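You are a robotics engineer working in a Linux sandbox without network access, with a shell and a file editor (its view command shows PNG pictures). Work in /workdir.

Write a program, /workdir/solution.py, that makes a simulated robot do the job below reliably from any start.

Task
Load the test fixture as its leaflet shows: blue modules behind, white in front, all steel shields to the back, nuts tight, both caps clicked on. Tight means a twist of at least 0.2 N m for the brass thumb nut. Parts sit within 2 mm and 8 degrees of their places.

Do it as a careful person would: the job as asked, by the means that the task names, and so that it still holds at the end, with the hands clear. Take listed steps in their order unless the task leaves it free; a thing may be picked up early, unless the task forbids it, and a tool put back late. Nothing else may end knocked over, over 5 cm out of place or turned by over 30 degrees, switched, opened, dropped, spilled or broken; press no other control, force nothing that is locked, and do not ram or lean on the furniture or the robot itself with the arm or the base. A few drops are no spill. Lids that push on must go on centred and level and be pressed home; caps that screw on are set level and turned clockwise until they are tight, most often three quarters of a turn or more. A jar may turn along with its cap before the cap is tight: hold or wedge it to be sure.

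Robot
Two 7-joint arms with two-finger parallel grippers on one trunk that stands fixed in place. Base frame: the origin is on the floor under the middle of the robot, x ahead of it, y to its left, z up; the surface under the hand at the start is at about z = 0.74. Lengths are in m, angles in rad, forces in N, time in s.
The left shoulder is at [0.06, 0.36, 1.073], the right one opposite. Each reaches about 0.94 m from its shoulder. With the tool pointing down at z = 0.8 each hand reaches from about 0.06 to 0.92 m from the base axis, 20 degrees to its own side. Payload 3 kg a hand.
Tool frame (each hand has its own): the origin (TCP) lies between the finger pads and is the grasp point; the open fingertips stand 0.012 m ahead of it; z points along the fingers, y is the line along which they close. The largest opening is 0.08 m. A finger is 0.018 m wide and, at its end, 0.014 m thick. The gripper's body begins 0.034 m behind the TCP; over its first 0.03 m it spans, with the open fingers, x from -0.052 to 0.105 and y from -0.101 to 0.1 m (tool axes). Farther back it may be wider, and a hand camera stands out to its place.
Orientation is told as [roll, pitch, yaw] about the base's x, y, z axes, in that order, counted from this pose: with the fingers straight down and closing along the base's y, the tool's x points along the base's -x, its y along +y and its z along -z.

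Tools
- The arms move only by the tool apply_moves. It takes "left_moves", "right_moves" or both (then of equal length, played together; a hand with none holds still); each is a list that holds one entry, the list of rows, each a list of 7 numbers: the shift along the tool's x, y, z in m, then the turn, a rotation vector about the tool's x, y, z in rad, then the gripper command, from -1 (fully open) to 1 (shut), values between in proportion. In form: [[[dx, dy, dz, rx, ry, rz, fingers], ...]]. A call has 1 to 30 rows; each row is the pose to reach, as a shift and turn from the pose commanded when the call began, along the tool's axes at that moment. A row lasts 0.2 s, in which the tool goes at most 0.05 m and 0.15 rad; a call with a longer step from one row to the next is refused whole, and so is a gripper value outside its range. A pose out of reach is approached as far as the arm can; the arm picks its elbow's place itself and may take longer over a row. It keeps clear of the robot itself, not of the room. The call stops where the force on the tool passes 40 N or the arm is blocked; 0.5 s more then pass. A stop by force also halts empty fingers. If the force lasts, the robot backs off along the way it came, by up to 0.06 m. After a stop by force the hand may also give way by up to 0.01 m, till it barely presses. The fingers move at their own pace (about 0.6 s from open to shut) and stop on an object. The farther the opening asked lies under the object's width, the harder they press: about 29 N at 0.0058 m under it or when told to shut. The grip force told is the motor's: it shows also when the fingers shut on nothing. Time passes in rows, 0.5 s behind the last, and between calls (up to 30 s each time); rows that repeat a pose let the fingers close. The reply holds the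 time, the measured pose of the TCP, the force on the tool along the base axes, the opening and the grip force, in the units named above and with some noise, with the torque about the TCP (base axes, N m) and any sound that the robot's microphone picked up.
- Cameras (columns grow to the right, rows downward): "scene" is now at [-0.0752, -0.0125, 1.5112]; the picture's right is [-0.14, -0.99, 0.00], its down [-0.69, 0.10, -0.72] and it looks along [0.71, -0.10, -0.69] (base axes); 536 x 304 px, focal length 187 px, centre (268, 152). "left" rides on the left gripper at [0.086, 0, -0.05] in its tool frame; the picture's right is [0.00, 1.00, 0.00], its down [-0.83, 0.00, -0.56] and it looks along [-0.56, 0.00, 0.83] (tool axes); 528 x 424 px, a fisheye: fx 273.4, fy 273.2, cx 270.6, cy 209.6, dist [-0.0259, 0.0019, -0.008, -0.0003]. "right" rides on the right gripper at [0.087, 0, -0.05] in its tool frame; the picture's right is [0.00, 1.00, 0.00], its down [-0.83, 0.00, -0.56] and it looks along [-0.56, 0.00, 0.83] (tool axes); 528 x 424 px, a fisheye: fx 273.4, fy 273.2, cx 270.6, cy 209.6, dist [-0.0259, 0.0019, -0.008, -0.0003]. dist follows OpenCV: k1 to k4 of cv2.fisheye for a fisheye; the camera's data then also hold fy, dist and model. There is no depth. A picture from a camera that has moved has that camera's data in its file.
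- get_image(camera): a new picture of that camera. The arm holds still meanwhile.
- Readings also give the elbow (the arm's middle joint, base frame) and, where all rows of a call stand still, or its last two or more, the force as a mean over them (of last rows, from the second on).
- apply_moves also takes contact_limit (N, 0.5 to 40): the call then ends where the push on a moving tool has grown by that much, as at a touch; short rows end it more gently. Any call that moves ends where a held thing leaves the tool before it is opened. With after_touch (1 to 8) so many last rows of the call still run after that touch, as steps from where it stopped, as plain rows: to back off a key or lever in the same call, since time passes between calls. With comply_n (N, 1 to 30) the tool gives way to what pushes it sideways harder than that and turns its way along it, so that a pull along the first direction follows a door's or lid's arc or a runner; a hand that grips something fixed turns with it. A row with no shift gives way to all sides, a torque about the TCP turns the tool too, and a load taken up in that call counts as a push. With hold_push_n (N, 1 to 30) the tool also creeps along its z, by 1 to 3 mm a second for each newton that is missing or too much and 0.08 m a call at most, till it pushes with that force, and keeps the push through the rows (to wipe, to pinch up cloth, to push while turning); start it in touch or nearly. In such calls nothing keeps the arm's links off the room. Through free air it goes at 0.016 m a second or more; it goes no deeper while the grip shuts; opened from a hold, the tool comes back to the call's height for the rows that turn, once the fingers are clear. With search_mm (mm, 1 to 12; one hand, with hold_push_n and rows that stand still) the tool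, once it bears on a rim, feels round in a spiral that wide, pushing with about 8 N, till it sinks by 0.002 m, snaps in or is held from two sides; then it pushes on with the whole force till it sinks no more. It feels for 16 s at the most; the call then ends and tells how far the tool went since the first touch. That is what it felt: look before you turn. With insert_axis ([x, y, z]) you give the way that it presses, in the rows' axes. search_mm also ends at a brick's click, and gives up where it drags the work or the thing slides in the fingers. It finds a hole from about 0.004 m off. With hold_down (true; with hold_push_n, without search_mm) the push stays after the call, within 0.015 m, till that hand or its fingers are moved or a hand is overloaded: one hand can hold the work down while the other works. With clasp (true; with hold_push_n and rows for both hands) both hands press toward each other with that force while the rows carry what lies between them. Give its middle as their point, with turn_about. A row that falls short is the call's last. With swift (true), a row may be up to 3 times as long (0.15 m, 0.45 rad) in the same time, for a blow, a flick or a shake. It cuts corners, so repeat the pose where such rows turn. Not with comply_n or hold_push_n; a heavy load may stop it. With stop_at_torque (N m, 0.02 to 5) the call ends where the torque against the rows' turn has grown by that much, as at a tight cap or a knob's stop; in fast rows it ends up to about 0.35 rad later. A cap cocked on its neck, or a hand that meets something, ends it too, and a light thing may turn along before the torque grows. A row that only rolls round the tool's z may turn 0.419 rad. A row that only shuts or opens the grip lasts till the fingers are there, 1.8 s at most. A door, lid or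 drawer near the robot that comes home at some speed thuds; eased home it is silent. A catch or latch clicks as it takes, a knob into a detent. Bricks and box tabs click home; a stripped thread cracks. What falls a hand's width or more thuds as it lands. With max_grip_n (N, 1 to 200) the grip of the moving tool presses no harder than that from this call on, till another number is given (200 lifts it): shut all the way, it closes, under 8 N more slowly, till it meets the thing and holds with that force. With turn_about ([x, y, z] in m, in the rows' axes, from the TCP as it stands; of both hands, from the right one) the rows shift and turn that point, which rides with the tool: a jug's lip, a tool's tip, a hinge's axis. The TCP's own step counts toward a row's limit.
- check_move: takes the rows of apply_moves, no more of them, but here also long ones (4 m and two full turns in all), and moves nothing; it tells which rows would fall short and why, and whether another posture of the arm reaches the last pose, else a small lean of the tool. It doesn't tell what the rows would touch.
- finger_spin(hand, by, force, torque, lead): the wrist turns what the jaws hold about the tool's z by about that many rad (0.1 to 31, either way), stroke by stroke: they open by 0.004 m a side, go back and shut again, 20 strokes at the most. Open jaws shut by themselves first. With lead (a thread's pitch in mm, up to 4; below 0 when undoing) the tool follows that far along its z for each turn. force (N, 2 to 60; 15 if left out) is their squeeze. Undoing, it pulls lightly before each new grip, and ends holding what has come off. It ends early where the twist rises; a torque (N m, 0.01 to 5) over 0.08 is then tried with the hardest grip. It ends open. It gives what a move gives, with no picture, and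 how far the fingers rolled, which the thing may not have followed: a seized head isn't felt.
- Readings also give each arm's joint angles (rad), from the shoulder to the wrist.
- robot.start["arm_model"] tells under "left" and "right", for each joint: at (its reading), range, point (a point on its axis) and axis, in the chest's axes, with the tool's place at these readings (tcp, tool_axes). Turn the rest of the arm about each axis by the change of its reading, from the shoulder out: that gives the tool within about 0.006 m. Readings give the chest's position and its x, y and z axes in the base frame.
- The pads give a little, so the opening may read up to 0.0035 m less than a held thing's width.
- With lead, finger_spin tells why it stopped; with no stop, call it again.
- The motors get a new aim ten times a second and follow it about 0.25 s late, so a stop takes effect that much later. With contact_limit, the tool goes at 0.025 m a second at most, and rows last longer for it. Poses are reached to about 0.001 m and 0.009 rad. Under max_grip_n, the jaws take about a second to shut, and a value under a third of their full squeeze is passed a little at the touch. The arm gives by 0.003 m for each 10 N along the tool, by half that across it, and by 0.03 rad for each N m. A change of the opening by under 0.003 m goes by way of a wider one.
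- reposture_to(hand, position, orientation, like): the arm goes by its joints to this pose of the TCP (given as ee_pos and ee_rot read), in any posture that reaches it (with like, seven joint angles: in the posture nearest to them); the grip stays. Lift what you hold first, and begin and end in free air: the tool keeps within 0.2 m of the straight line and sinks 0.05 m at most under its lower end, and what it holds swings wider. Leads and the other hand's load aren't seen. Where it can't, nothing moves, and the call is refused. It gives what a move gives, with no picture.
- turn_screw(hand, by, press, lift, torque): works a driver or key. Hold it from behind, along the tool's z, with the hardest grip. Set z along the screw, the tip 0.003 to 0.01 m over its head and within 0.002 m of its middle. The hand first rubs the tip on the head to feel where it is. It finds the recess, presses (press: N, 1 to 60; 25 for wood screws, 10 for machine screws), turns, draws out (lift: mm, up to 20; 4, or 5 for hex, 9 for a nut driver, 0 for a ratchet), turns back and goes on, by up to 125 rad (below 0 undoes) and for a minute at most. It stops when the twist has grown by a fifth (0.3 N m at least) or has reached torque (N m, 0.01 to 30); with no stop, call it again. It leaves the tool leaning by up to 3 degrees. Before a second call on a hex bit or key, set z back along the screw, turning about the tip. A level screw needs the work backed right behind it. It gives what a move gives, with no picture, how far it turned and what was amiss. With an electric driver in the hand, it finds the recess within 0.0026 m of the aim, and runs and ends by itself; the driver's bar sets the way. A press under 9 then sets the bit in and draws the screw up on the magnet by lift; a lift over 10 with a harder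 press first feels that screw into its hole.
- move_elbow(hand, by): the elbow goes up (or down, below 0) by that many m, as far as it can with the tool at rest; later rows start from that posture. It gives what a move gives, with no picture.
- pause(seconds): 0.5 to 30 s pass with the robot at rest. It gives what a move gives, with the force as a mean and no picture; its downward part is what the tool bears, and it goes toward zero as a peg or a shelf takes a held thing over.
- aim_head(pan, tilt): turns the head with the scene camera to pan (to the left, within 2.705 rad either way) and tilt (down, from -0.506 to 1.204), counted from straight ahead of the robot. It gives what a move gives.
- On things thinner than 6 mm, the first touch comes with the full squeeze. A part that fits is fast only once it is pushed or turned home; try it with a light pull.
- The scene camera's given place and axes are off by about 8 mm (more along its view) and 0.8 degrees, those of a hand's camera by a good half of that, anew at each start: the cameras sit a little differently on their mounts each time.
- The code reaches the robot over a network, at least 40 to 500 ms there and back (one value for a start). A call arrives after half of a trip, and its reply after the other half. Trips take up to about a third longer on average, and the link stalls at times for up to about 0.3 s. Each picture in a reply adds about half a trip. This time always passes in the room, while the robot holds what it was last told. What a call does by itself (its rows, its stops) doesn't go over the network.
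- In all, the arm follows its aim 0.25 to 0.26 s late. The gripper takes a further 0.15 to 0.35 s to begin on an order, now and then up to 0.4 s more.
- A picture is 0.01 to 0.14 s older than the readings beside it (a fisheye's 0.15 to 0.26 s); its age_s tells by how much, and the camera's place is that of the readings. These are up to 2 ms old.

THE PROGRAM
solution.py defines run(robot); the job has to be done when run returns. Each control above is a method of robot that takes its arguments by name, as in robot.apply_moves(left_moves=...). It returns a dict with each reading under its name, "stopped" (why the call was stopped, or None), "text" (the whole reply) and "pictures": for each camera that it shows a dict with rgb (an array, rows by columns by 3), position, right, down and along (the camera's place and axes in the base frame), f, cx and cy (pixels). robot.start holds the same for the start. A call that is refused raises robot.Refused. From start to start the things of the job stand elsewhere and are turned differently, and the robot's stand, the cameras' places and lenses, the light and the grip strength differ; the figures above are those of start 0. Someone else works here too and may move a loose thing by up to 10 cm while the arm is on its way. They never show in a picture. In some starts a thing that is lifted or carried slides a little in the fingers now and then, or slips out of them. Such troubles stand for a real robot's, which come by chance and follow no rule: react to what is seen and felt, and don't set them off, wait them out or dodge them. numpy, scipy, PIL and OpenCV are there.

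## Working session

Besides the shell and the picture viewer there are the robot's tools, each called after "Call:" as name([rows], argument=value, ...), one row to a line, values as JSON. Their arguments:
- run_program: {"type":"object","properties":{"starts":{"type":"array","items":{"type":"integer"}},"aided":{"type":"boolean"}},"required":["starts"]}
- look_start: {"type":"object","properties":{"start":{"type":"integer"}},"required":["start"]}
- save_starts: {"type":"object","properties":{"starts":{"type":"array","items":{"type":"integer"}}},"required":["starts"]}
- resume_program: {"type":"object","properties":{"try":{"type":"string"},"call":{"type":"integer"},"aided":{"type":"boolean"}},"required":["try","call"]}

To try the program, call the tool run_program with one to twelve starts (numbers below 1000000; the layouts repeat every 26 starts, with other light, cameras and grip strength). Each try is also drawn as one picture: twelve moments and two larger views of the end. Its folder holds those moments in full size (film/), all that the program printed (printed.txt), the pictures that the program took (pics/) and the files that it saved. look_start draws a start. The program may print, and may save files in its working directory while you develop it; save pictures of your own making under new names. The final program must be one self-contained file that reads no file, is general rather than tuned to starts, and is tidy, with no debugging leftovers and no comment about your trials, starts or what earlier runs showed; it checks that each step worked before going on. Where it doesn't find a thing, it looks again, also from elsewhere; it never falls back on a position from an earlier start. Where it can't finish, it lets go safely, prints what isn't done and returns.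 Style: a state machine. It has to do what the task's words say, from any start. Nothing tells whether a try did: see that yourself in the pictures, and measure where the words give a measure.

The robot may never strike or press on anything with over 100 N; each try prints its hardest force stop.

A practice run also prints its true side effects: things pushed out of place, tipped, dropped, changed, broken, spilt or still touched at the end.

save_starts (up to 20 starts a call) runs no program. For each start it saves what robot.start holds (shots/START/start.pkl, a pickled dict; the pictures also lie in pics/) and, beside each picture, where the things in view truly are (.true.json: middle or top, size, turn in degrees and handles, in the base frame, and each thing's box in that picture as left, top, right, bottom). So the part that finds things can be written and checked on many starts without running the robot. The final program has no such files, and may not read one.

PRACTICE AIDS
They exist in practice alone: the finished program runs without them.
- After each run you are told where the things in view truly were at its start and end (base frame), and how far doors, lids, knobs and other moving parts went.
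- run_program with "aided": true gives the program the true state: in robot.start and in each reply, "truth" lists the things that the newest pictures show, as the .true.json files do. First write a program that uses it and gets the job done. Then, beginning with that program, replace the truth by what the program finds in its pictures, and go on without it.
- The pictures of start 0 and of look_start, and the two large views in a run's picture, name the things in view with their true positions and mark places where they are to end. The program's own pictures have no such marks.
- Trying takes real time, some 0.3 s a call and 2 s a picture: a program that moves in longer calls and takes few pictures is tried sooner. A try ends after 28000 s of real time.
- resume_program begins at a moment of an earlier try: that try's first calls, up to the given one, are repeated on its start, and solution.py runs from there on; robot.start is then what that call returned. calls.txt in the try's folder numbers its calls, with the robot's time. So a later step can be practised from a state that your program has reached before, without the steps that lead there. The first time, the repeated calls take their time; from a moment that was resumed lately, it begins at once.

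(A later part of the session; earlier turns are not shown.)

```bash
cd /workdir; cat src/7_job.py
```

```text
# ------------------------------------------------------------------------------------------- the job

CAP_SEAT, NUT_SEAT = 1.3 * MM, 27 * MM          # over the plate
NUT_TRAVEL = 6 * MM                             # from the top of the thread down to the seat


class Place:
    """Where a part belongs on the fixture. A module's place moves with its nest bar, which has some play."""

    def __init__(self, name, kind, position, nest=None):
        self.name, self.kind, self.position, self.nest = f'{name} {kind.name}', kind, np.array(position), nest
        self.part = None
        self.fast = not kind.is_round      # nuts and caps have yet to be made fast
        self.fastenings = 0
        self.done = False
        self.attempts, self.failed_carries = 0, 0

    def goal(self, fixture):
        if self.nest:
            return self.nest.part.pose @ pose(self.position - self.nest.position)
        return fixture @ pose(self.position)


def leaflet_steps():
    rows = (('back', BACK_ROW), ('front', FRONT_ROW))
    nests = [Place(row, NEST, (x, 0, 0)) for row, x in rows]
    return (nests
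            + [Place(f'no. {number}', kind, nest.position + (0, y, 8 * MM), nest)
               for kind, nest in zip((BLUE, WHITE), nests) for number, y in enumerate(POCKETS_Y, 1)]
            + [Place(row, CONTACT, (x, 0, 17 * MM)) for row, x in rows]
            + [Place(f'{row} {side}', NUT, (x, y, NUT_SEAT))
               for row, x in rows for side, y in (('right', -STUD_Y), ('left', STUD_Y))]
            + [Place('left', RED, (0, TERMINAL_Y, CAP_SEAT)), Place('right', YELLOW, (0, -TERMINAL_Y, CAP_SEAT))])


class Job:
    """The state machine. Each state is a method that returns the next one."""
    MAX_ATTEMPTS = 24

    def __init__(self, robot):
        self.link = Link(robot)
        self.arms = [Arm(self.link, 'left'), Arm(self.link, 'right')]      # the first is at work, the other waits
        self.places = leaflet_steps()
        self.fixture, self.inset, self.furniture, self.parts = None, None, [], []
        self.first_views, self.calibrated, self.reviewed = [], False, False
        self.place, self.part, self.carry = self.places[0], None, None
        self.holding, self.in_hand, self.doubted, self.disturbed = False, None, False, False

    def run(self):
        state = self.begin
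        while state:
            try:
                state = state() if self.place.attempts < self.MAX_ATTEMPTS else self.finish()
            except (Trouble, self.link.robot.Refused) as trouble:
                print(f'{self.place.name}: {trouble}')
                self.place.attempts += 1
                state = self.recover
            except CannotFinish as reason:
                print(f'Cannot go on: {reason}')
                state = self.finish

    # --- what is known

    @property
    def arm(self):
        return self.arms[0]

    def other_parts(self):
        return [(part.kind.shape, part.pose) for part in self.parts if part is not self.part]

    def seated_parts(self):
        return [place.part for place in self.places if place.part]

    def known(self):
        """All that a picture may show and that is not the part in question."""
        leaflet = [(shape, T) for shape, T in self.furniture if shape is LEAFLET]
        return [(MARKINGS, self.fixture)] + leaflet + self.other_parts()

    def table_places(self):
        return Relief.CELLS[::2, ::2][self.inset[::2, ::2] > 4 * MM]

    def sits(self, T):
        """Whether the part in question would sit in its place, lying so. Nuts and caps may still be loose."""
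        beside, over = self.part.kind.misfit(T, self.place.goal(self.fixture))
        return beside < 2.8 * MM and over < (11 * MM if self.part.kind.is_round else 2.2 * MM)

    def relief(self, with_part=False):
        if self.fixture is None:
            return Relief(TABLE_Z, [])
        part = [(self.part.kind.shape, self.part.pose)] if with_part and self.part and not self.holding else []
        things = [(FIXTURE, self.fixture)] + self.furniture + self.other_parts() + part
        return Relief(origin(self.fixture)[2] - PLATE_HEIGHT, things)

    # --- moving and looking

    def travel(self, arm, goal, rest=4, exactly=True):
        carrying = self.holding and arm is self.arm
        load = apply(inv(self.carry.grasp), self.part.kind.cloud) if carrying else NOTHING
        poses = route(arm, goal, self.relief(with_part=True), load)
        stopped = arm.follow(poses + poses[-1:] + arm.way(poses[-1], goal, .02) + [goal] * rest)
        if self.holding:
            self.check_hold(stopped)
        if stopped and (exactly or stopped != arm.FELL_SHORT):
            raise Trouble(f'the {arm.side} arm stopped: {stopped}')

    def use(self, arm):
        """Makes room for this arm by sending the other one home."""
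        self.arms.sort(key=lambda other: other is not arm)
        self.send_home(self.arms[1])

    def send_home(self, arm):
        if norm(origin(arm.aim) - origin(arm.home)) > .03:
            self.travel(arm, arm.home, rest=2)
            if abs(arm.read('joint angles')[2]) > .6:
                arm.unwind()

    def picture_from(self, arm, T):
        self.travel(arm, T, exactly=False)
        return arm.picture()

    def look_at(self, target, distance, earlier):
        """Two pictures of a point, if possible from another side than the earlier ones."""
        arm, pair = viewpoints(self.arms, target, distance, self.relief(with_part=True), earlier)
        self.use(arm)
        return [self.picture_from(arm, T) for T in pair]

    def look_at_part(self, earlier):
        kind = self.part.kind
        return self.look_at(apply(self.part.pose, kind.middle), .18 if kind.is_bar else .125, earlier)

    def look_over_fixture(self):
        views = []
        for y in (-.05, .05):
            views += self.look_at(apply(self.fixture, [(FRONT_ROW + BACK_ROW) / 2, y, 0]), .18, views)
        return views

    def overview(self):
        """Pictures of the whole table, from a little elsewhere each time."""
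        views, offset = [], RANDOM.uniform(-.02, .02, 3) * (self.place.attempts > 0)
        for arm in list(self.arms):
            self.use(arm)
            arm.opening = arm.FULL_OPENING
            own = [self.picture_from(arm, tool_pose(offset + (x, arm.sign * y - .03, .96)))
                   for x, y in ((.66, .36), (.8, .34), (.76, .1), (.66, .08))]
            arm.balance = colour_balance(own)
            views += own
        return views

    def check_hold(self, stopped):
        if (stopped and 'left the tool' in stopped) or self.arm.width < Arm.EMPTY:
            T = self.arm.pose @ inv(self.carry.grasp)
            cloud = apply(T, self.part.kind.cloud)
            self.part.pose = shifted(T, min(0, self.relief().support(cloud) - cloud[:, 2].min()) * Z)
            self.holding, self.disturbed, self.carry, self.part.tried = False, True, None, []
            raise Trouble('the part slipped out of the fingers')

    def lower(self, goal, push, step=2 * MM):
        """Goes straight down towards the goal, gently; tells how far over it the tool stays."""
        over = shifted(goal, (origin(self.arm.aim) - origin(goal)) * Z)
        stopped = self.arm.follow([over] + self.arm.way(over, goal, step) + [goal], free=False, contact_limit=push)
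        if self.holding:
            self.check_hold(stopped)
        return (origin(self.arm.pose) - origin(goal))[2]

    def reach_round(self, goal):
        if self.lower(goal, push=5, step=3.5 * MM) > 2.5 * MM:
            raise Trouble('the fingers met something on the way down')

    def withdraw(self):
        self.arm.move(shifted(self.arm.aim, .03 * Z), step=.01, free=False)

    def heard_click(self):
        """Whether the last sound of a cap was that of going on."""
        sounds = [sound for sound in self.link.sounds if any(word in sound for word in ('snap', 'click', 'pop'))]
        return bool(sounds) and 'pop' not in sounds[-1]

    def let_go(self):
        self.part.pose = self.arm.pose @ inv(self.carry.grasp)
        self.holding = False
        self.arm.grip(self.carry.width + 7 * MM)
        self.withdraw()

    # --- states: getting to know the table

    def begin(self):
        for arm in self.arms:
            arm.unwind()
        return self.locate

    def locate(self):
        views = self.overview()
        self.fixture, self.inset = find_fixture(views), find_table(views)
        self.furniture = find_furniture(views, self.fixture, self.inset)
        self.first_views = views
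        return self.calibrate

    def calibrate(self):
        views, target, relief = [], apply(self.fixture, 12 * MM * X), self.relief()
        for arm in list(self.arms):
            self.use(arm)
            for distance, heading, pitch in ((.15, 45, 0), (.17, 0, 22), (.13, -5, 5), (.16, -45, 25), (.16, -100, 15),
                                             (.14, -170, 0), (.14, -170, -25)):
                T = arm.viewpoint(target, distance, arm.sign * heading * DEG, pitch * DEG)
                if arm.reaches(T) and relief.depth(apply(T, PALM), True) < -.03:
                    views.append(self.picture_from(arm, T))
        views += [view for view in self.first_views if view.sees(target)]
        self.fixture, quality = calibrate(self.fixture, views, self.arms)
        if quality < .5:
            raise Trouble('the pictures of the fixture do not agree')
        self.calibrated = True
        return self.survey

    def survey(self):
        """Finds all loose parts. One that a close look has left in doubt has to compete with the other sightings."""
        views = self.overview()
        doubtful = [self.part] if self.part and self.part.match < SURE and not self.place.part else []
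        self.parts = [part for part in self.parts if part in [self.part] + self.seated_parts() and part not in doubtful]
        self.part, self.disturbed, self.inset = None, False, find_table(views)
        self.furniture = find_furniture(views, self.fixture, self.inset)
        places, relief, closer = self.table_places(), self.relief(), []
        for fallen, kind in itertools.product((False, True), (NEST, CONTACT, BLUE, NUT, WHITE, RED, YELLOW)):
            missing = sum(place.kind is kind for place in self.places) - sum(part.kind is kind for part in self.parts)
            if missing and fallen and not kind.is_bar and not closer:
                closer = self.look_over_fixture()
            if missing:
                sightings = find_parts(kind, views + closer, places, relief, self.known(), missing, fallen)
                sightings += [(part.match, part.pose) for part in doubtful if fallen and part.kind is kind]
                self.parts += [Part(kind, T, match) for match, T in distinct(kind, sightings, places)[:missing]
                               if match > (FAINT if fallen else LIKELY)]
        return self.choose

    # --- states: one part after the other

    def choose(self):
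        waiting = [place for place in self.places if not place.done]
        if not waiting:
            return self.finish
        self.place = waiting[0]
        if self.place.kind is CONTACT and not self.reviewed:
            return self.review
        self.part = self.place.part
        if self.part:
            return self.check
        parts = [part for part in self.parts if part.kind is self.place.kind and part not in self.seated_parts()]
        if not parts:
            self.place.attempts += 5
            raise Trouble('the part is not in sight')
        offsets = origin(np.array([part.pose for part in parts])) - origin(self.fixture)
        self.part = parts[np.argmin(norm(offsets) - 10 * offsets[:, 2])]      # the topmost, else the nearest
        return self.inspect

    def review(self):
        """Has all modules checked once more before the contact bars cover them."""
        self.reviewed = True
        for place in self.places:
            place.done &= not place.nest
        return self.choose

    def inspect(self):
        """Looks closely how the part lies; unless it plainly stands upright where it should, from several sides."""
        part, views = self.part, []
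        middles = [apply(part.pose, part.kind.middle)]
        self.place.attempts += .5
        for _ in range(3):
            views = views[-2:] + self.look_at_part(views)
            part.match, T = find_again(part.kind, part.pose, views, self.table_places(), self.relief(), self.known())
            part.pose = T if part.match > FAINT else part.pose
            middles.append(apply(part.pose, part.kind.middle))
            if norm(middles[-1] - middles[-2]) < .025 and (len(views) > 2 or (part.match > SURE and tilt_of(T) < 1e-4)):
                break
        if part.match < (POSSIBLE if self.place.attempts < self.MAX_ATTEMPTS / 3 else FAINT):
            self.part = None
            raise Trouble('the part is not where it was')
        moved = norm(middles[-1] - middles[0])
        self.doubted &= moved < 1.5 * MM
        if self.disturbed and self.sits(part.pose):
            self.place.part, self.place.fast = part, not part.kind.is_round
        return self.survey if self.disturbed or moved > .025 else self.plan

    def plan(self):
        goal = shifted(self.place.goal(self.fixture), NUT_TRAVEL * Z * (self.part.kind is NUT))
        self.carry = Planner(self.arms, self.relief(), self.inset, self.part).next_carry(goal)
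        return self.pick if self.carry else self.shove

    def shove(self):
        """Slides a part that no grasp fits to where one does."""
        self.place.attempts += 2
        self.disturbed = True
        planner = Planner(self.arms, self.relief(), self.inset, self.part)
        slide = planner.shove() or planner.tug()
        if not slide:
            raise Trouble('no hand can get at the part where it lies')
        arm, opening, poses = slide
        self.use(arm)
        arm.opening = opening
        self.travel(arm, shifted(poses[0], .024 * Z))
        self.reach_round(poses[0])
        arm.grip(0)
        arm.follow(poses, free=False, contact_limit=8)
        self.part.pose = shifted(self.part.pose, (origin(arm.pose) - origin(poses[0])) * [1, 1, 0])
        arm.grip(opening)
        self.withdraw()
        return self.inspect

    def pick(self):
        carry, kind, T = self.carry, self.part.kind, self.part.pose
        self.use(carry.arm)
        self.arm.opening = carry.opening
        self.travel(self.arm, shifted(T @ carry.grasp, .024 * Z))
        view = self.arm.picture()
        seen = fit(kind.shape, T, [view], freedom(2, 2), self.known())
        pixels_off = norm(view.project(origin(seen)) - view.project(origin(T)))
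        if not self.doubted and (pixels_off > 5 or resemblance(kind, seen, [view], self.known()) < POSSIBLE):
            self.doubted = True
            raise Trouble('the part seems to have been moved')
        self.doubted = False
        self.reach_round(T @ carry.grasp)
        self.arm.grip(0)
        if not (carry.width - 3 * MM if carry.final else Arm.EMPTY) < self.arm.width < carry.width + 3 * MM:
            raise Trouble('the fingers did not close on the part as planned')
        offset = origin(inv(carry.grasp) @ inv(T) @ self.arm.pose)
        carry.grasp = carry.grasp @ pose(offset * [1, 0, 1])
        self.holding = True
        if carry.final and not kind.is_bar:
            self.in_hand = self.arm.picture()
        return self.transport

    def transport(self):
        kind, over = self.part.kind, self.carry.target @ self.carry.grasp
        if self.carry.onward:
            self.travel(self.arm, over)
            return self.hand_over
        if not self.carry.final:
            self.travel(self.arm, shifted(over, 12 * MM * Z), rest=2)
            return self.set_down
        self.travel(self.arm, shifted(over, (kind.entry + (17 * MM if kind.is_bar else 5 * MM)) * Z))
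        return self.align if kind.is_bar else self.check_grasp

    def hand_over(self):
        """The other hand takes the bar from its top side. Whichever hand doesn't have it then goes home."""
        (giver, taker), onward, back = self.arms, self.carry.onward, Planner.STAND_OFF
        taker.opening = onward.opening
        self.travel(taker, self.carry.target @ onward.grasp @ back)
        T = free_pose(self.part.kind, giver.pose @ inv(self.carry.grasp), [giver.picture(), taker.picture()], ())
        tool = T @ onward.grasp
        hindered = taker.move(tool @ back) or taker.move(tool, step=.005, rest=1, contact_limit=5)
        if not hindered:
            taker.grip(0)
        if abs(taker.width - onward.width) < 4 * MM:
            self.arms.reverse()
            self.carry, self.part.pose = onward, onward.target
        free = self.arms[1]
        free.grip(free.width + 20 * MM)
        free.move(free.aim @ back, step=.015, rest=1)
        self.send_home(free)
        if free is taker:
            raise Trouble('the other hand did not get hold of the bar')
        return self.transport

    def set_down(self):
        self.lower(self.carry.target @ self.carry.grasp, push=6)
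        self.let_go()
        self.carry, self.part.tried = None, []
        return self.inspect

    def check_grasp(self):
        view = self.arm.picture()
        slid = slide_between(self.in_hand, view, self.part.kind, inv(self.carry.grasp), self.other_parts())
        if slid > 3.5 + 2 * self.place.failed_carries:
            raise Trouble('the part has slid in the fingers')
        return self.insert

    def align(self):
        """Measures how the bar hangs in the hand, with the other hand's camera at its far end."""
        kind, believed = self.part.kind, self.arm.pose @ inv(self.carry.grasp)
        ends = apply(believed, np.outer([-1, 1], STUD_Y * Y) + kind.middle)
        far_end = ends[norm(ends - origin(self.arm.pose)).argmax()]
        other, pair = viewpoints(self.arms[1:], far_end, .14, self.relief(), [], apply(self.arm.pose, PALM))
        views = [self.picture_from(other, U) for U in pair]
        self.send_home(other)
        views.append(self.arm.picture())
        self.check_hold(None)
        T = hanging_pose(kind, believed, self.arm.pose, views)
        match = resemblance(kind, T, views, ())
        self.carry.grasp = inv(T) @ self.arm.pose
        tool = self.carry.target @ self.carry.grasp
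        has_room = self.relief().admits(shifted(tool, 2 * MM * Z), self.carry.opening)
        if match < POSSIBLE or not has_room or not self.arm.reaches(tool, 2 * MM):
            raise Trouble('the bar has slid in the fingers')
        self.carry.rounds += 1
        swung = norm(apply(T, kind.corners) - apply(believed, kind.corners)).max()
        return self.transport if swung > 9 * MM and self.carry.rounds < 3 else self.insert

    def insert(self):
        """Lowers the part into its place. Where it catches, the next try goes where it has not been yet."""
        kind, tool = self.part.kind, self.carry.target @ self.carry.grasp
        offsets = grid(np.linspace(-2, 2, 11), np.linspace(-2, 2, 11), [0]).reshape(-1, 3) * MM
        promise = np.exp(-(norm(offsets) / (1.6 * MM)) ** 2)
        self.link.sounds.clear()
        for _ in range(1 if kind.is_bar else 6):
            aim = shifted(tool, offsets[promise.argmax()])
            self.check_hold(self.arm.move(shifted(aim, kind.entry * Z), step=.006, rest=4))
            short = self.lower(shifted(aim, -kind.press * Z), kind.push) - kind.press
            if kind.slack < short < kind.entry / 2:
                short = self.lower(shifted(aim, -kind.press * Z), 1.5 * kind.push) - kind.press
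            if short < kind.slack:
                self.let_go()
                self.place.part, self.part.pose = self.part, self.carry.target
                self.place.fast = self.heard_click() if kind in (RED, YELLOW) else kind is not NUT
                return self.check
            promise *= 1 - .9 * np.exp(-(norm((offsets + origin(tool) - origin(self.arm.pose))[:, :2]) / MM) ** 2)
        if kind.is_bar and self.carry.rounds < 4:
            return self.transport
        raise Trouble('the part does not go in')

    def check(self):
        """Looks whether the part sits in its place; if it seems not to, also from elsewhere."""
        place, kind, views = self.place, self.part.kind, []
        for _ in range(2):
            views += self.look_at_part(views)
            if place.nest:
                nest = place.nest.part
                nest.pose = fit(NEST.shape, nest.pose, views, freedom(.4, .4, yaw=.1), self.known())
            goal = place.goal(self.fixture)
            match, T = max((seated_pose(kind, shifted(goal, rise * Z), views, self.known())
                            for rise in ((0, NUT_TRAVEL / 2, NUT_TRAVEL) if kind.is_round else (0,))), key=first_item)
            if match > POSSIBLE and self.sits(T):
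                self.part.pose = T if kind.is_round else flat_pose(apply(T, kind.middle), goal[2, 3], T)
                place.fast &= kind.misfit(T, goal)[1] < 2.5 * MM
                return self.tick_off if place.fast or place.fastenings == 2 else self.fasten
        place.part = None
        raise Trouble('the part does not sit in its place')

    def fasten(self):
        self.place.fast = self.tighten_nut() if self.part.kind is NUT else self.press_cap()
        self.place.fastenings += 1
        self.withdraw()
        return self.check

    def tighten_nut(self):
        arm, stroke = nut_stroke(self.arms, origin(self.place.goal(self.fixture)), self.relief())
        self.use(arm)
        arm.opening = Spanner.OPENING
        self.travel(arm, shifted(stroke[0], .022 * Z))
        self.reach_round(stroke[0])
        twist = Spanner(arm, stroke).tighten()
        print(f'{self.place.name}: bears a twist of {twist:.2f} N m')
        return twist > Spanner.TIGHT

    def press_cap(self):
        """Presses the cap home with the tips of the shut fingers."""
        top = self.part.kind.bounds[1, 2] + FINGERS[:, 2].max()
        tool = tool_pose(apply(self.place.goal(self.fixture), top * Z))
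        self.use(self.arm if self.arm.reaches(tool) else self.arms[1])
        self.arm.opening = 0
        self.travel(self.arm, shifted(tool, .02 * Z))
        self.lower(shifted(tool, -(7.5 + 2.5 * self.place.fastenings) * MM * Z), push=25)
        return self.heard_click()

    def tick_off(self):
        self.place.done, self.carry = True, None
        return self.choose

    # --- states: when something went wrong, and the end

    def recover(self):
        if self.holding:
            self.send_home(self.arms[1])
            self.put_back()
        elif self.arm.opening == 0:
            self.arm.grip(max(self.arm.width + 10 * MM, 20 * MM))
        if self.carry:
            self.part.tried.append(self.carry)
            self.carry = None
            self.place.failed_carries += 1
            self.disturbed |= self.place.failed_carries % 3 == 0
        if not self.calibrated:
            return self.locate
        if not self.part:
            return self.survey
        return self.check if self.place.part else self.inspect

    def put_back(self):
        tool = self.part.pose @ self.carry.grasp
        self.travel(self.arm, shifted(tool, 12 * MM * Z), rest=2)
        self.lower(tool, push=6)
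        self.let_go()

    def finish(self):
        for step in (lambda: self.holding and self.put_back(), lambda: self.arm.grip(self.arm.width + 10 * MM),
                     lambda: self.send_home(self.arms[1]), lambda: self.send_home(self.arm)):
            try:
                step()
            except (Trouble, self.link.robot.Refused) as trouble:
                print(f'While clearing the hands: {trouble}')
        waiting = [place.name for place in self.places if not (place.done and place.fast)]
        if waiting:
            print(f'Not done: {", ".join(waiting)}.')
        else:
            off = max(norm(place.kind.misfit(place.part.pose, place.goal(self.fixture))) for place in self.places)
            print(f'The fixture is loaded; every part was seen within {off / MM:.1f} mm of its place.')


def run(robot):
    Job(robot).run()
```

```bash
cd /workdir; cat src/6_plan.py
```

```text
# ------------------------------------------------------------------------------------------- planning

class Carry:
    """One arm takes a part with one grasp to a target: its place (final), a free spot or the other hand (onward)."""

    def __init__(self, arm, grasp, target, final=False, onward=None):
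        self.arm, self.target, self.final, self.onward = arm, target, final, onward
        self.grasp, self.width, self.opening = grasp['tool'], grasp['width'], grasp['opening']
        self.rounds = 0        # how often a bar has been lined up

    def similarity(self, grasps):
        """From 0 to 1, how much some grasps are like this carry's."""
        crosswise = dot(grasps[:, :3, 1], self.grasp[:3, 1]) ** 8 * (norm(origin(grasps - self.grasp)) < .015)
        return (crosswise + np.exp(-((grasps - self.grasp) ** 2 @ [10, 10, 10, 2000]).sum(1))) / 2


class Planner:
    """Chooses the next carry for a part. The relief holds everything else."""
    MAX_LEAN = 61 * DEG
    SHOVE_PITCHES = 0, 15, -15, 30, -30, -45, -60
    STAND_OFF = pose(-.06 * Z)      # from a bar that changes hands

    def __init__(self, arms, relief, inset, part):
        self.arms, self.relief, self.inset = arms, relief, inset
        self.kind, self.start, self.tried = part.kind, part.pose, part.tried
        self.room = ndimage.distance_transform_edt(relief.heights < relief.table + 1 * MM) * Relief.CELL

    def costs(self, tools, grasps):
        """What each arm's use of each tool pose costs, in one row; infinite where it can't be used."""
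        costs = np.full((len(self.arms), len(tools)), np.inf)
        reach = np.array([arm.reaches(tools) for arm in self.arms]) & (tools[:, 2, 2] < -np.cos(self.MAX_LEAN))
        usable = np.flatnonzero(reach.any(0))
        usable = usable[self.relief.admits(tools[usable], grasps['opening'][usable])]
        tools, grasps = tools[usable], grasps[usable]
        cramped = self.relief.depth(apply(tools, fingers_at(grasps['opening'])) + 5 * MM * Z, True) > 0
        for row, arm in enumerate(self.arms):
            strain = .4 * np.exp(-abs(arm.slack(tools)) / .01) + .2 * (arm.twist(tools) / arm.TWIST_RANGE) ** 2
            costs[row, usable] = np.where(reach[row, usable], grasps['cost'] + strain + .3 * cramped, np.inf)
        return costs.ravel()

    def picking_costs(self, grasps):
        """The costs of taking the part as it lies: more for grasps like those that failed, less at a bar's low end."""
        uphill = grasps['tool'][:, 1, 3] * self.start[2, 1]
        extra = 60 * uphill + sum(carry.similarity(grasps['tool']) for carry in self.tried)
        return self.costs(self.start @ grasps['tool'], grasps) + np.tile(extra, len(self.arms))

    def free_poses(self, lying, towards):
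        """Poses on the bare table for the part as it lies there, those least out of the way first."""
        spots = np.insert(Relief.CELLS[::17, ::17][self.inset[::17, ::17] > .05], 2, self.relief.table, 1)
        spots = spots[np.argsort(norm(spots - origin(self.start)) + norm(spots - towards))]
        poses = (shifted(turns(range(0, 360, 30)), spots[:, None]) @ lying).reshape(-1, 4, 4)
        cells, gap = Relief.index(apply(poses, self.kind.cloud)), .012 if self.kind.is_bar else .024
        return poses[(self.room[cells].min(1) > gap) & (self.inset[cells].min(1) > .04)]

    def bring(self, goal):
        """The first carry of the cheapest chain of up to three that ends at the goal."""
        grasps, ends = self.kind.grasps, goal @ self.kind.seatings
        first = self.picking_costs(grasps)
        last = np.array([self.costs(T @ grasps['tool'], grasps) for T in ends])
        last[:, ~np.tile(grasps['seats'], len(self.arms))] = np.inf
        if self.kind.is_bar:      # the other hand's camera has to get at the bar's free end
            sides = (origin(ends[:, None] @ grasps['tool']) - origin(goal))[..., 1]
            last[np.hstack([arm.sign * sides < 0 for arm in self.arms])] = np.inf
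        spots, between, onward = self.free_poses(np.eye(4), origin(goal)), last[:0], last
        detours = 1.4 + np.arange(len(spots)) / 1000 - .1 * spots[:, :3, 0] @ (self.start[:3, 0] + goal[:3, 0])
        while (first + onward).min() > 3.5 + len(between) / 150 and len(between) < min(len(spots), 600):
            between = np.r_[between, [self.costs(T @ grasps['tool'], grasps) for T in spots[len(between):][:75]]]
            for _ in range(2):
                from_spot = (between + onward.min(0)).min(1) + detours[:len(between)]
                onward = np.r_[last, between + from_spot[:, None]]
        if not np.isfinite(first + onward).any():
            return None
        target, arm, grasp = np.unravel_index((first + onward).argmin(), (len(onward), len(self.arms), len(grasps)))
        return Carry(self.arms[arm], grasps[grasp], np.r_[ends, spots][target], target < len(ends))

    def frame(self, heading):
        """A level frame under the part's middle, turned by so many degrees from the axis about which the part rolls."""
        foot = np.r_[apply(self.start, self.kind.middle)[:2], self.relief.support(apply(self.start, self.kind.cloud))]
        return pose(foot, (heading_of(self.start[:3, :3] @ self.kind.rolls_about) + heading * DEG) * Z)

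    def holds(self, headings, offsets):
        """The ways to take the part across its outline, so many mm off its middle: a cost, an arm and a grasp each."""
        grasps = []
        for heading, offset in itertools.product(headings, offsets):
            frame = self.frame(heading)
            section = apply(inv(frame) @ self.start, self.kind.shape.edges[:, 0]) / MM
            section = section[abs(section[:, 0] - offset) < 9]
            if len(section):
                (_, side, base), (_, width, height) = section.min(0), np.ptp(section, axis=0)
                for floor, cost in ((max(2, height / 2 - 9), 0), (max(4.4, height / 2 - 3), .6)):
                    across = grasps_at(offset, side + width / 2, max(base, 0) + floor, [0], width,
                                       cost=cost + width / 20 + abs(offset) / (max(offsets) + 1))
                    grasps += [(inv(self.start) @ frame @ T, *rest) for T, *rest in across]
        grasps = np.array(grasps, GRASP)
        costs = self.picking_costs(grasps)
        return [(costs[index], self.arms[index // len(grasps)], grasps[index % len(grasps)])
                for index in np.argsort(costs) if np.isfinite(costs[index])]

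    def lay_down(self, options):
        """The first possible carry to a free spot, given options of an arm, a grasp and how the part is to lie."""
        for arm, grasp, lying in options[:40]:
            targets = self.free_poses(lying, arm.shoulder + .6 * X)[:900]
            costs = self.costs(targets @ grasp['tool'], np.repeat(grasp, len(targets)))
            costs = costs.reshape(len(self.arms), -1)[self.arms.index(arm)] + np.arange(len(targets)) / 1000
            if np.isfinite(costs).any():
                return Carry(arm, grasp, targets[costs.argmin()])
        return None

    def grounded(self, T, grasp):
        """The part turned like T, over the origin and as low over the level 0 as it and the hand can be."""
        hand = apply(T @ grasp['tool'], np.r_[fingers_at(grasp['opening']), PALM]) - 3 * MM * Z
        return shifted(T, -np.r_[apply(T, self.kind.middle)[:2], np.r_[apply(T, self.kind.corners), hand][:, 2].min()])

    def clear(self):
        """A carry that just gets the part out of a tight spot."""
        headings, offsets = ((0, 180), range(-76, 77, 19)) if self.kind.is_bar else (range(0, 360, 15), (-7, 0, 7))
        holds = self.holds(headings, offsets)
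        return self.lay_down([(arm, grasp, self.grounded(self.start, grasp)) for _, arm, grasp in holds])

    def right(self):
        """A carry that sets a small tipped part down so that it falls the right way up, or one side nearer to that."""
        options = []
        holds = self.holds(range(90, 450, 30 if self.kind.is_round and tilt_of(self.start) > 150 * DEG else 180), [0])
        for (cost, arm, grasp), pitch in itertools.product(holds, range(-45, 31, 15)):
            lying = self.grounded(tool_pose(0 * Z, 0., pitch * DEG) @ inv(grasp['tool']), grasp)
            drop = apply(lying, self.kind.corners)[:, 2].min()
            extra = RANDOM.uniform(0, .2) + tilt_of(lying) / (10 * DEG) + drop / .025
            options.append((cost + extra, arm, grasp, lying))
        return self.lay_down([option[1:] for option in sorted(options, key=first_item)])

    def turn_over(self):
        """A carry that holds a tipped bar out with its top towards the other hand, which is to lay it down upright."""
        width = 2 * self.kind.bounds[1, 0] / MM
        deep = np.array([grasp for y in (-76, -38, 38, 76)
                         for grasp in grasps_at(0, y, -2, (90, 270), width, 20, abs(y) / 200)], GRASP)
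        deep = deep[np.argsort(deep['cost'])]
        for (_, giver, given), heading in itertools.product(self.holds((0, 180), (-76, -38, 38, 76)), (-90, 90)):
            taker = self.arms[giver is self.arms[0]]
            meeting = pose([.6, 0, self.relief.table + .19], -taker.sign * 90 * DEG * X) @ turns(heading)
            tool = meeting @ given['tool']
            if tool[2, 2] < .05 and giver.reaches(tool, .03):      # an arm that points up would meet the table
                hand = KDTree(apply(given['tool'], np.r_[fingers_at(given['opening']), PALM]))
                room = hand.query(apply(deep['tool'], np.r_[fingers_at(deep['opening'][0]), PALM]))[0].min(1)
                usable = deep[taker.reaches(meeting @ deep['tool'] @ self.STAND_OFF, .05) & (room > .05)]
                onward = self.lay_down([(taker, grasp, self.grounded(np.eye(4), grasp)) for grasp in usable])
                if onward:
                    return Carry(giver, given, meeting, onward=onward)
        return None

    def next_carry(self, goal):
        if tilt_of(self.start) < 45 * DEG:
            return self.bring(goal) or self.clear()
        return (self.turn_over() if self.kind.is_bar else self.right()) or self.clear()

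    def can_slide(self, way):
        """Whether the part is free to slide by these shifts, and can be taken after the last."""
        low, high = self.kind.bounds
        track = apply(self.start, fill_boxes([np.array([low + 2.5 * MM, high - 2.5 * MM])], 4 * MM)) + way[:, None]
        depths = self.relief.depth(track)
        if depths.max() > max(depths[0], 0) or self.inset[Relief.index(track[-1])].min() < .02:
            return False
        moved = Planner(self.arms, self.relief, self.inset, Part(self.kind, shifted(self.start, way[-1])))
        return np.isfinite(moved.picking_costs(self.kind.grasps)).any() or bool(moved.clear())

    def shove(self):
        """An arm, its opening and the poses in which its fingertips push the part towards where it can be taken."""
        for length, turn in itertools.product(np.arange(.03, .28, .03), range(0, 360, 180 if self.kind.is_bar else 30)):
            frame = self.frame(turn)
            if not self.can_slide(np.outer(np.linspace(0, length, 20), frame[:3, 0])):
                continue
            body = apply(inv(frame) @ self.start, self.kind.cloud)
            rear = body[body[:, 0] < body[:, 0].min() + 6 * MM]
            stroke = np.outer(np.arange(-6 * MM, min(length, .09) + 6 * MM, 5 * MM), X)
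            for pitch, aside, heading in itertools.product(self.SHOVE_PITCHES, (0, -6, 6), range(0, 360, 30)):
                tool = tool_pose(0 * Z, heading * DEG, pitch * DEG)
                tips = apply(tool, FINGERS[FINGERS[:, 2] > 0])
                shift = [rear[:, 0].min() - tips[:, 0].max(), rear[:, 1].mean() - tips[:, 1].mean() + aside * MM,
                         rear[:, 2].min() - tips[:, 2].min() + 3.5 * MM]
                tools = frame @ shifted(tool, stroke + shift)
                for arm in self.arms:
                    if arm.reaches(tools).all() and self.relief.admits(tools, 0.).all():
                        return arm, 0., list(tools)
        return None

    def tug(self):
        """Likewise for dragging a nest bar in from the end of the reach, pinched by the corner of an end block."""
        for x, y, arm in itertools.product((-14, 14, -17, 17, -19, 19, -21, 21), (-STUD_Y, STUD_Y), self.arms):
            tools = self.start @ np.array(grasps_at(x, y / MM, 9.5, (0, 180), 24, 12), GRASP)['tool']
            T = tools[(arm.slack(tools) * arm.reaches(tools, 0)).argmax()]
            inward = unit((arm.shoulder - origin(T)) * [1, 1, 0])
            tools = shifted(T, np.outer(np.arange(0, .05, 5 * MM), inward))
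            if self.kind is NEST and arm.reaches(T, 0) and self.relief.admits(tools, 36 * MM).all():
                return arm, 36 * MM, list(tools)
        return None


def route(arm, goal, relief, load):
    """Poses that go straight up, pass over everything with the load (points in the tool's frame) and end over the goal.

    Where that would lead high up or out of reach, they bow towards the robot.
    """
    straight, options = np.array([arm.aim] + arm.way(arm.aim, goal, step=.013)), []
    hand = np.r_[fingers_at(arm.width), fingers_at(arm.opening), PALM]
    sag = np.outer(np.r_[np.zeros(len(hand)), .06 * norm(load)], Z)
    for bow in np.linspace(0, .25, 6):
        poses = shifted(straight, -np.outer(bow * np.sin(np.linspace(0, np.pi, len(straight))), X))
        points = apply(poses, np.r_[hand, load]) - sag
        rise = np.maximum(relief.depth(points, True) + 12 * MM, relief.table + 28 * MM - points[..., 2].min(1))
        needed = ndimage.maximum_filter1d(poses[:, 2, 3] + np.maximum(rise, 0), 7)
        poses[:, 2, 3] = np.minimum(np.maximum.accumulate(needed), np.maximum.accumulate(needed[::-1])[::-1])
        overreach = max(0, -arm.slack(poses).min())
        options.append((rise.max() + 20 * overreach + bow / 2, poses, rise[0] > 0))
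        if overreach < 2 * MM and rise.max() < .12:
            break
    _, poses, starts_low = min(options, key=first_item)
    lift = arm.way(arm.aim, poses[0], .012 if len(load) else .025) if starts_low else []
    return lift + list(poses[:-1:3]) + [poses[-1]]


def viewpoints(arms, target, distance, relief, earlier, avoid=NOTHING):
    """An arm and two poses side by side from which it sees the target well and unlike the earlier views do."""
    options, around = [], range(0, 360, 30)
    for arm, heading, pitch, farther in itertools.product(arms, around, (-12, 0, 12, 24), (0, .025, .05, .09)):
        T = arm.viewpoint(target, distance + farther, heading * DEG, pitch * DEG)
        pair = shifted(T, np.outer([-.36, .36], T[:3, 1]) * distance)
        if arm.reaches(pair, .015).all():
            cost = .5 * (arm is not arms[0]) + .2 * abs(arm.twist(T) - arm.twist(arm.aim)) + abs(pitch) / 40
            cost += farther / .08 + sum(max(0, T[:3, 1] @ view.tool[:3, 1] + .3) for view in earlier)
            options.append((cost, arm, sorted(pair, key=lambda U: norm(origin(U) - origin(arm.aim)))))
    for _, arm, pair in sorted(options, key=first_item):
        hand = np.concatenate([*fingers_at(np.linspace(0, arm.FULL_OPENING, 3)), PALM])
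        points = apply(np.array(pair), hand).reshape(-1, 3)
        if relief.depth(points, True) < -12 * MM and (norm(points[::3, None] - avoid[::3]) > .085).all():
            return arm, pair
    raise Trouble('no camera gets near enough')


def nut_stroke(arms, seat, relief):
    """An arm and the longest run of poses, 3 degrees apart, in which it turns a nut clockwise down onto its seat."""
    options = []
    for arm, pitch in itertools.product(arms, np.arange(0, 25, 2) * DEG):
        tool = tool_pose(-5 * MM * np.tan(pitch) * X, 0., pitch)
        tool = shifted(tool, (3.8 * MM - apply(tool, FINGERS)[:, 2].min()) * Z)
        poses = shifted(turns(arm.twist(shifted(tool, seat)) / DEG + np.arange(140, -141, -3)) @ tool, seat)
        runs, count = ndimage.label(arm.reaches(poses) & (relief.depth(apply(poses, PALM), True) < -5 * MM))
        options += [((runs == run).sum() - 92 * pitch, arm, poses[runs == run]) for run in range(1, count + 1)]
    if not options:
        raise CannotFinish('a stud is out of reach')
    return max(options, key=first_item)[1:]


class Spanner:
    """Turns a nut with the fingers, stroke by stroke. The open fingers stand round the nut at the stroke's start."""
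    OPENING = 36 * MM
    SNUG, TIGHT = .12, .22      # N m
    AMPLE_GRIP = 34             # N

    def __init__(self, arm, stroke):
        self.arm, self.stroke, self.turns, self.weak = arm, list(stroke), 0., False

    def take_hold(self):
        self.arm.grip(0)
        if not 21 * MM < self.arm.width < 29 * MM:
            raise Trouble('the fingers do not find the nut')
        self.weak = self.arm.read('grip_force') < self.AMPLE_GRIP

    def turn_back(self):
        reached = np.argmax([T[:3, 1] @ self.arm.pose[:3, 1] for T in self.stroke])
        self.turns += max(reached, 15) * 3 / 360
        self.arm.grip(self.OPENING)
        hindered = self.arm.follow(self.stroke[reached::-5] + self.stroke[:1] * 3)
        if hindered:
            raise Trouble(f'the hand stopped as it turned back: {hindered}')

    def turn(self, poses, **options):
        """One stroke and back; tells whether something resisted."""
        self.take_hold()
        stopped = self.arm.follow(poses, free=False, **options)
        self.turn_back()
        return bool(stopped)

    def wrench(self):
        """Turns on in small steps, till the fingers slip round the nut; tells what twist it bore at rest."""
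        self.take_hold()
        twists = [0.]
        for T in self.stroke[1:18]:
            stopped = self.arm.follow([T, T], free=False)
            twists = sorted(twists + [self.arm.read('wrist_torque')[2]])[-2:]
            if stopped or twists[0] > 1.7 * self.TIGHT:
                break
        self.turn_back()
        return np.mean(twists)

    def tighten(self):
        """Runs the nut down and tightens it; tells what twist it bore in the end."""
        twist = 0.
        while twist <= self.TIGHT and self.turns < 12:
            resisted = self.turn(self.stroke[5::5] + self.stroke[-1:], stop_at_torque=self.SNUG)
            if (resisted or self.turns > 7.5) and self.wrench() > self.SNUG:
                for _ in range(6 * self.weak):      # a weak grip passes on more twist in brisk strokes
                    self.turn(self.stroke[8:25:8], swift=True)
                twist = self.wrench()
        return twist
```

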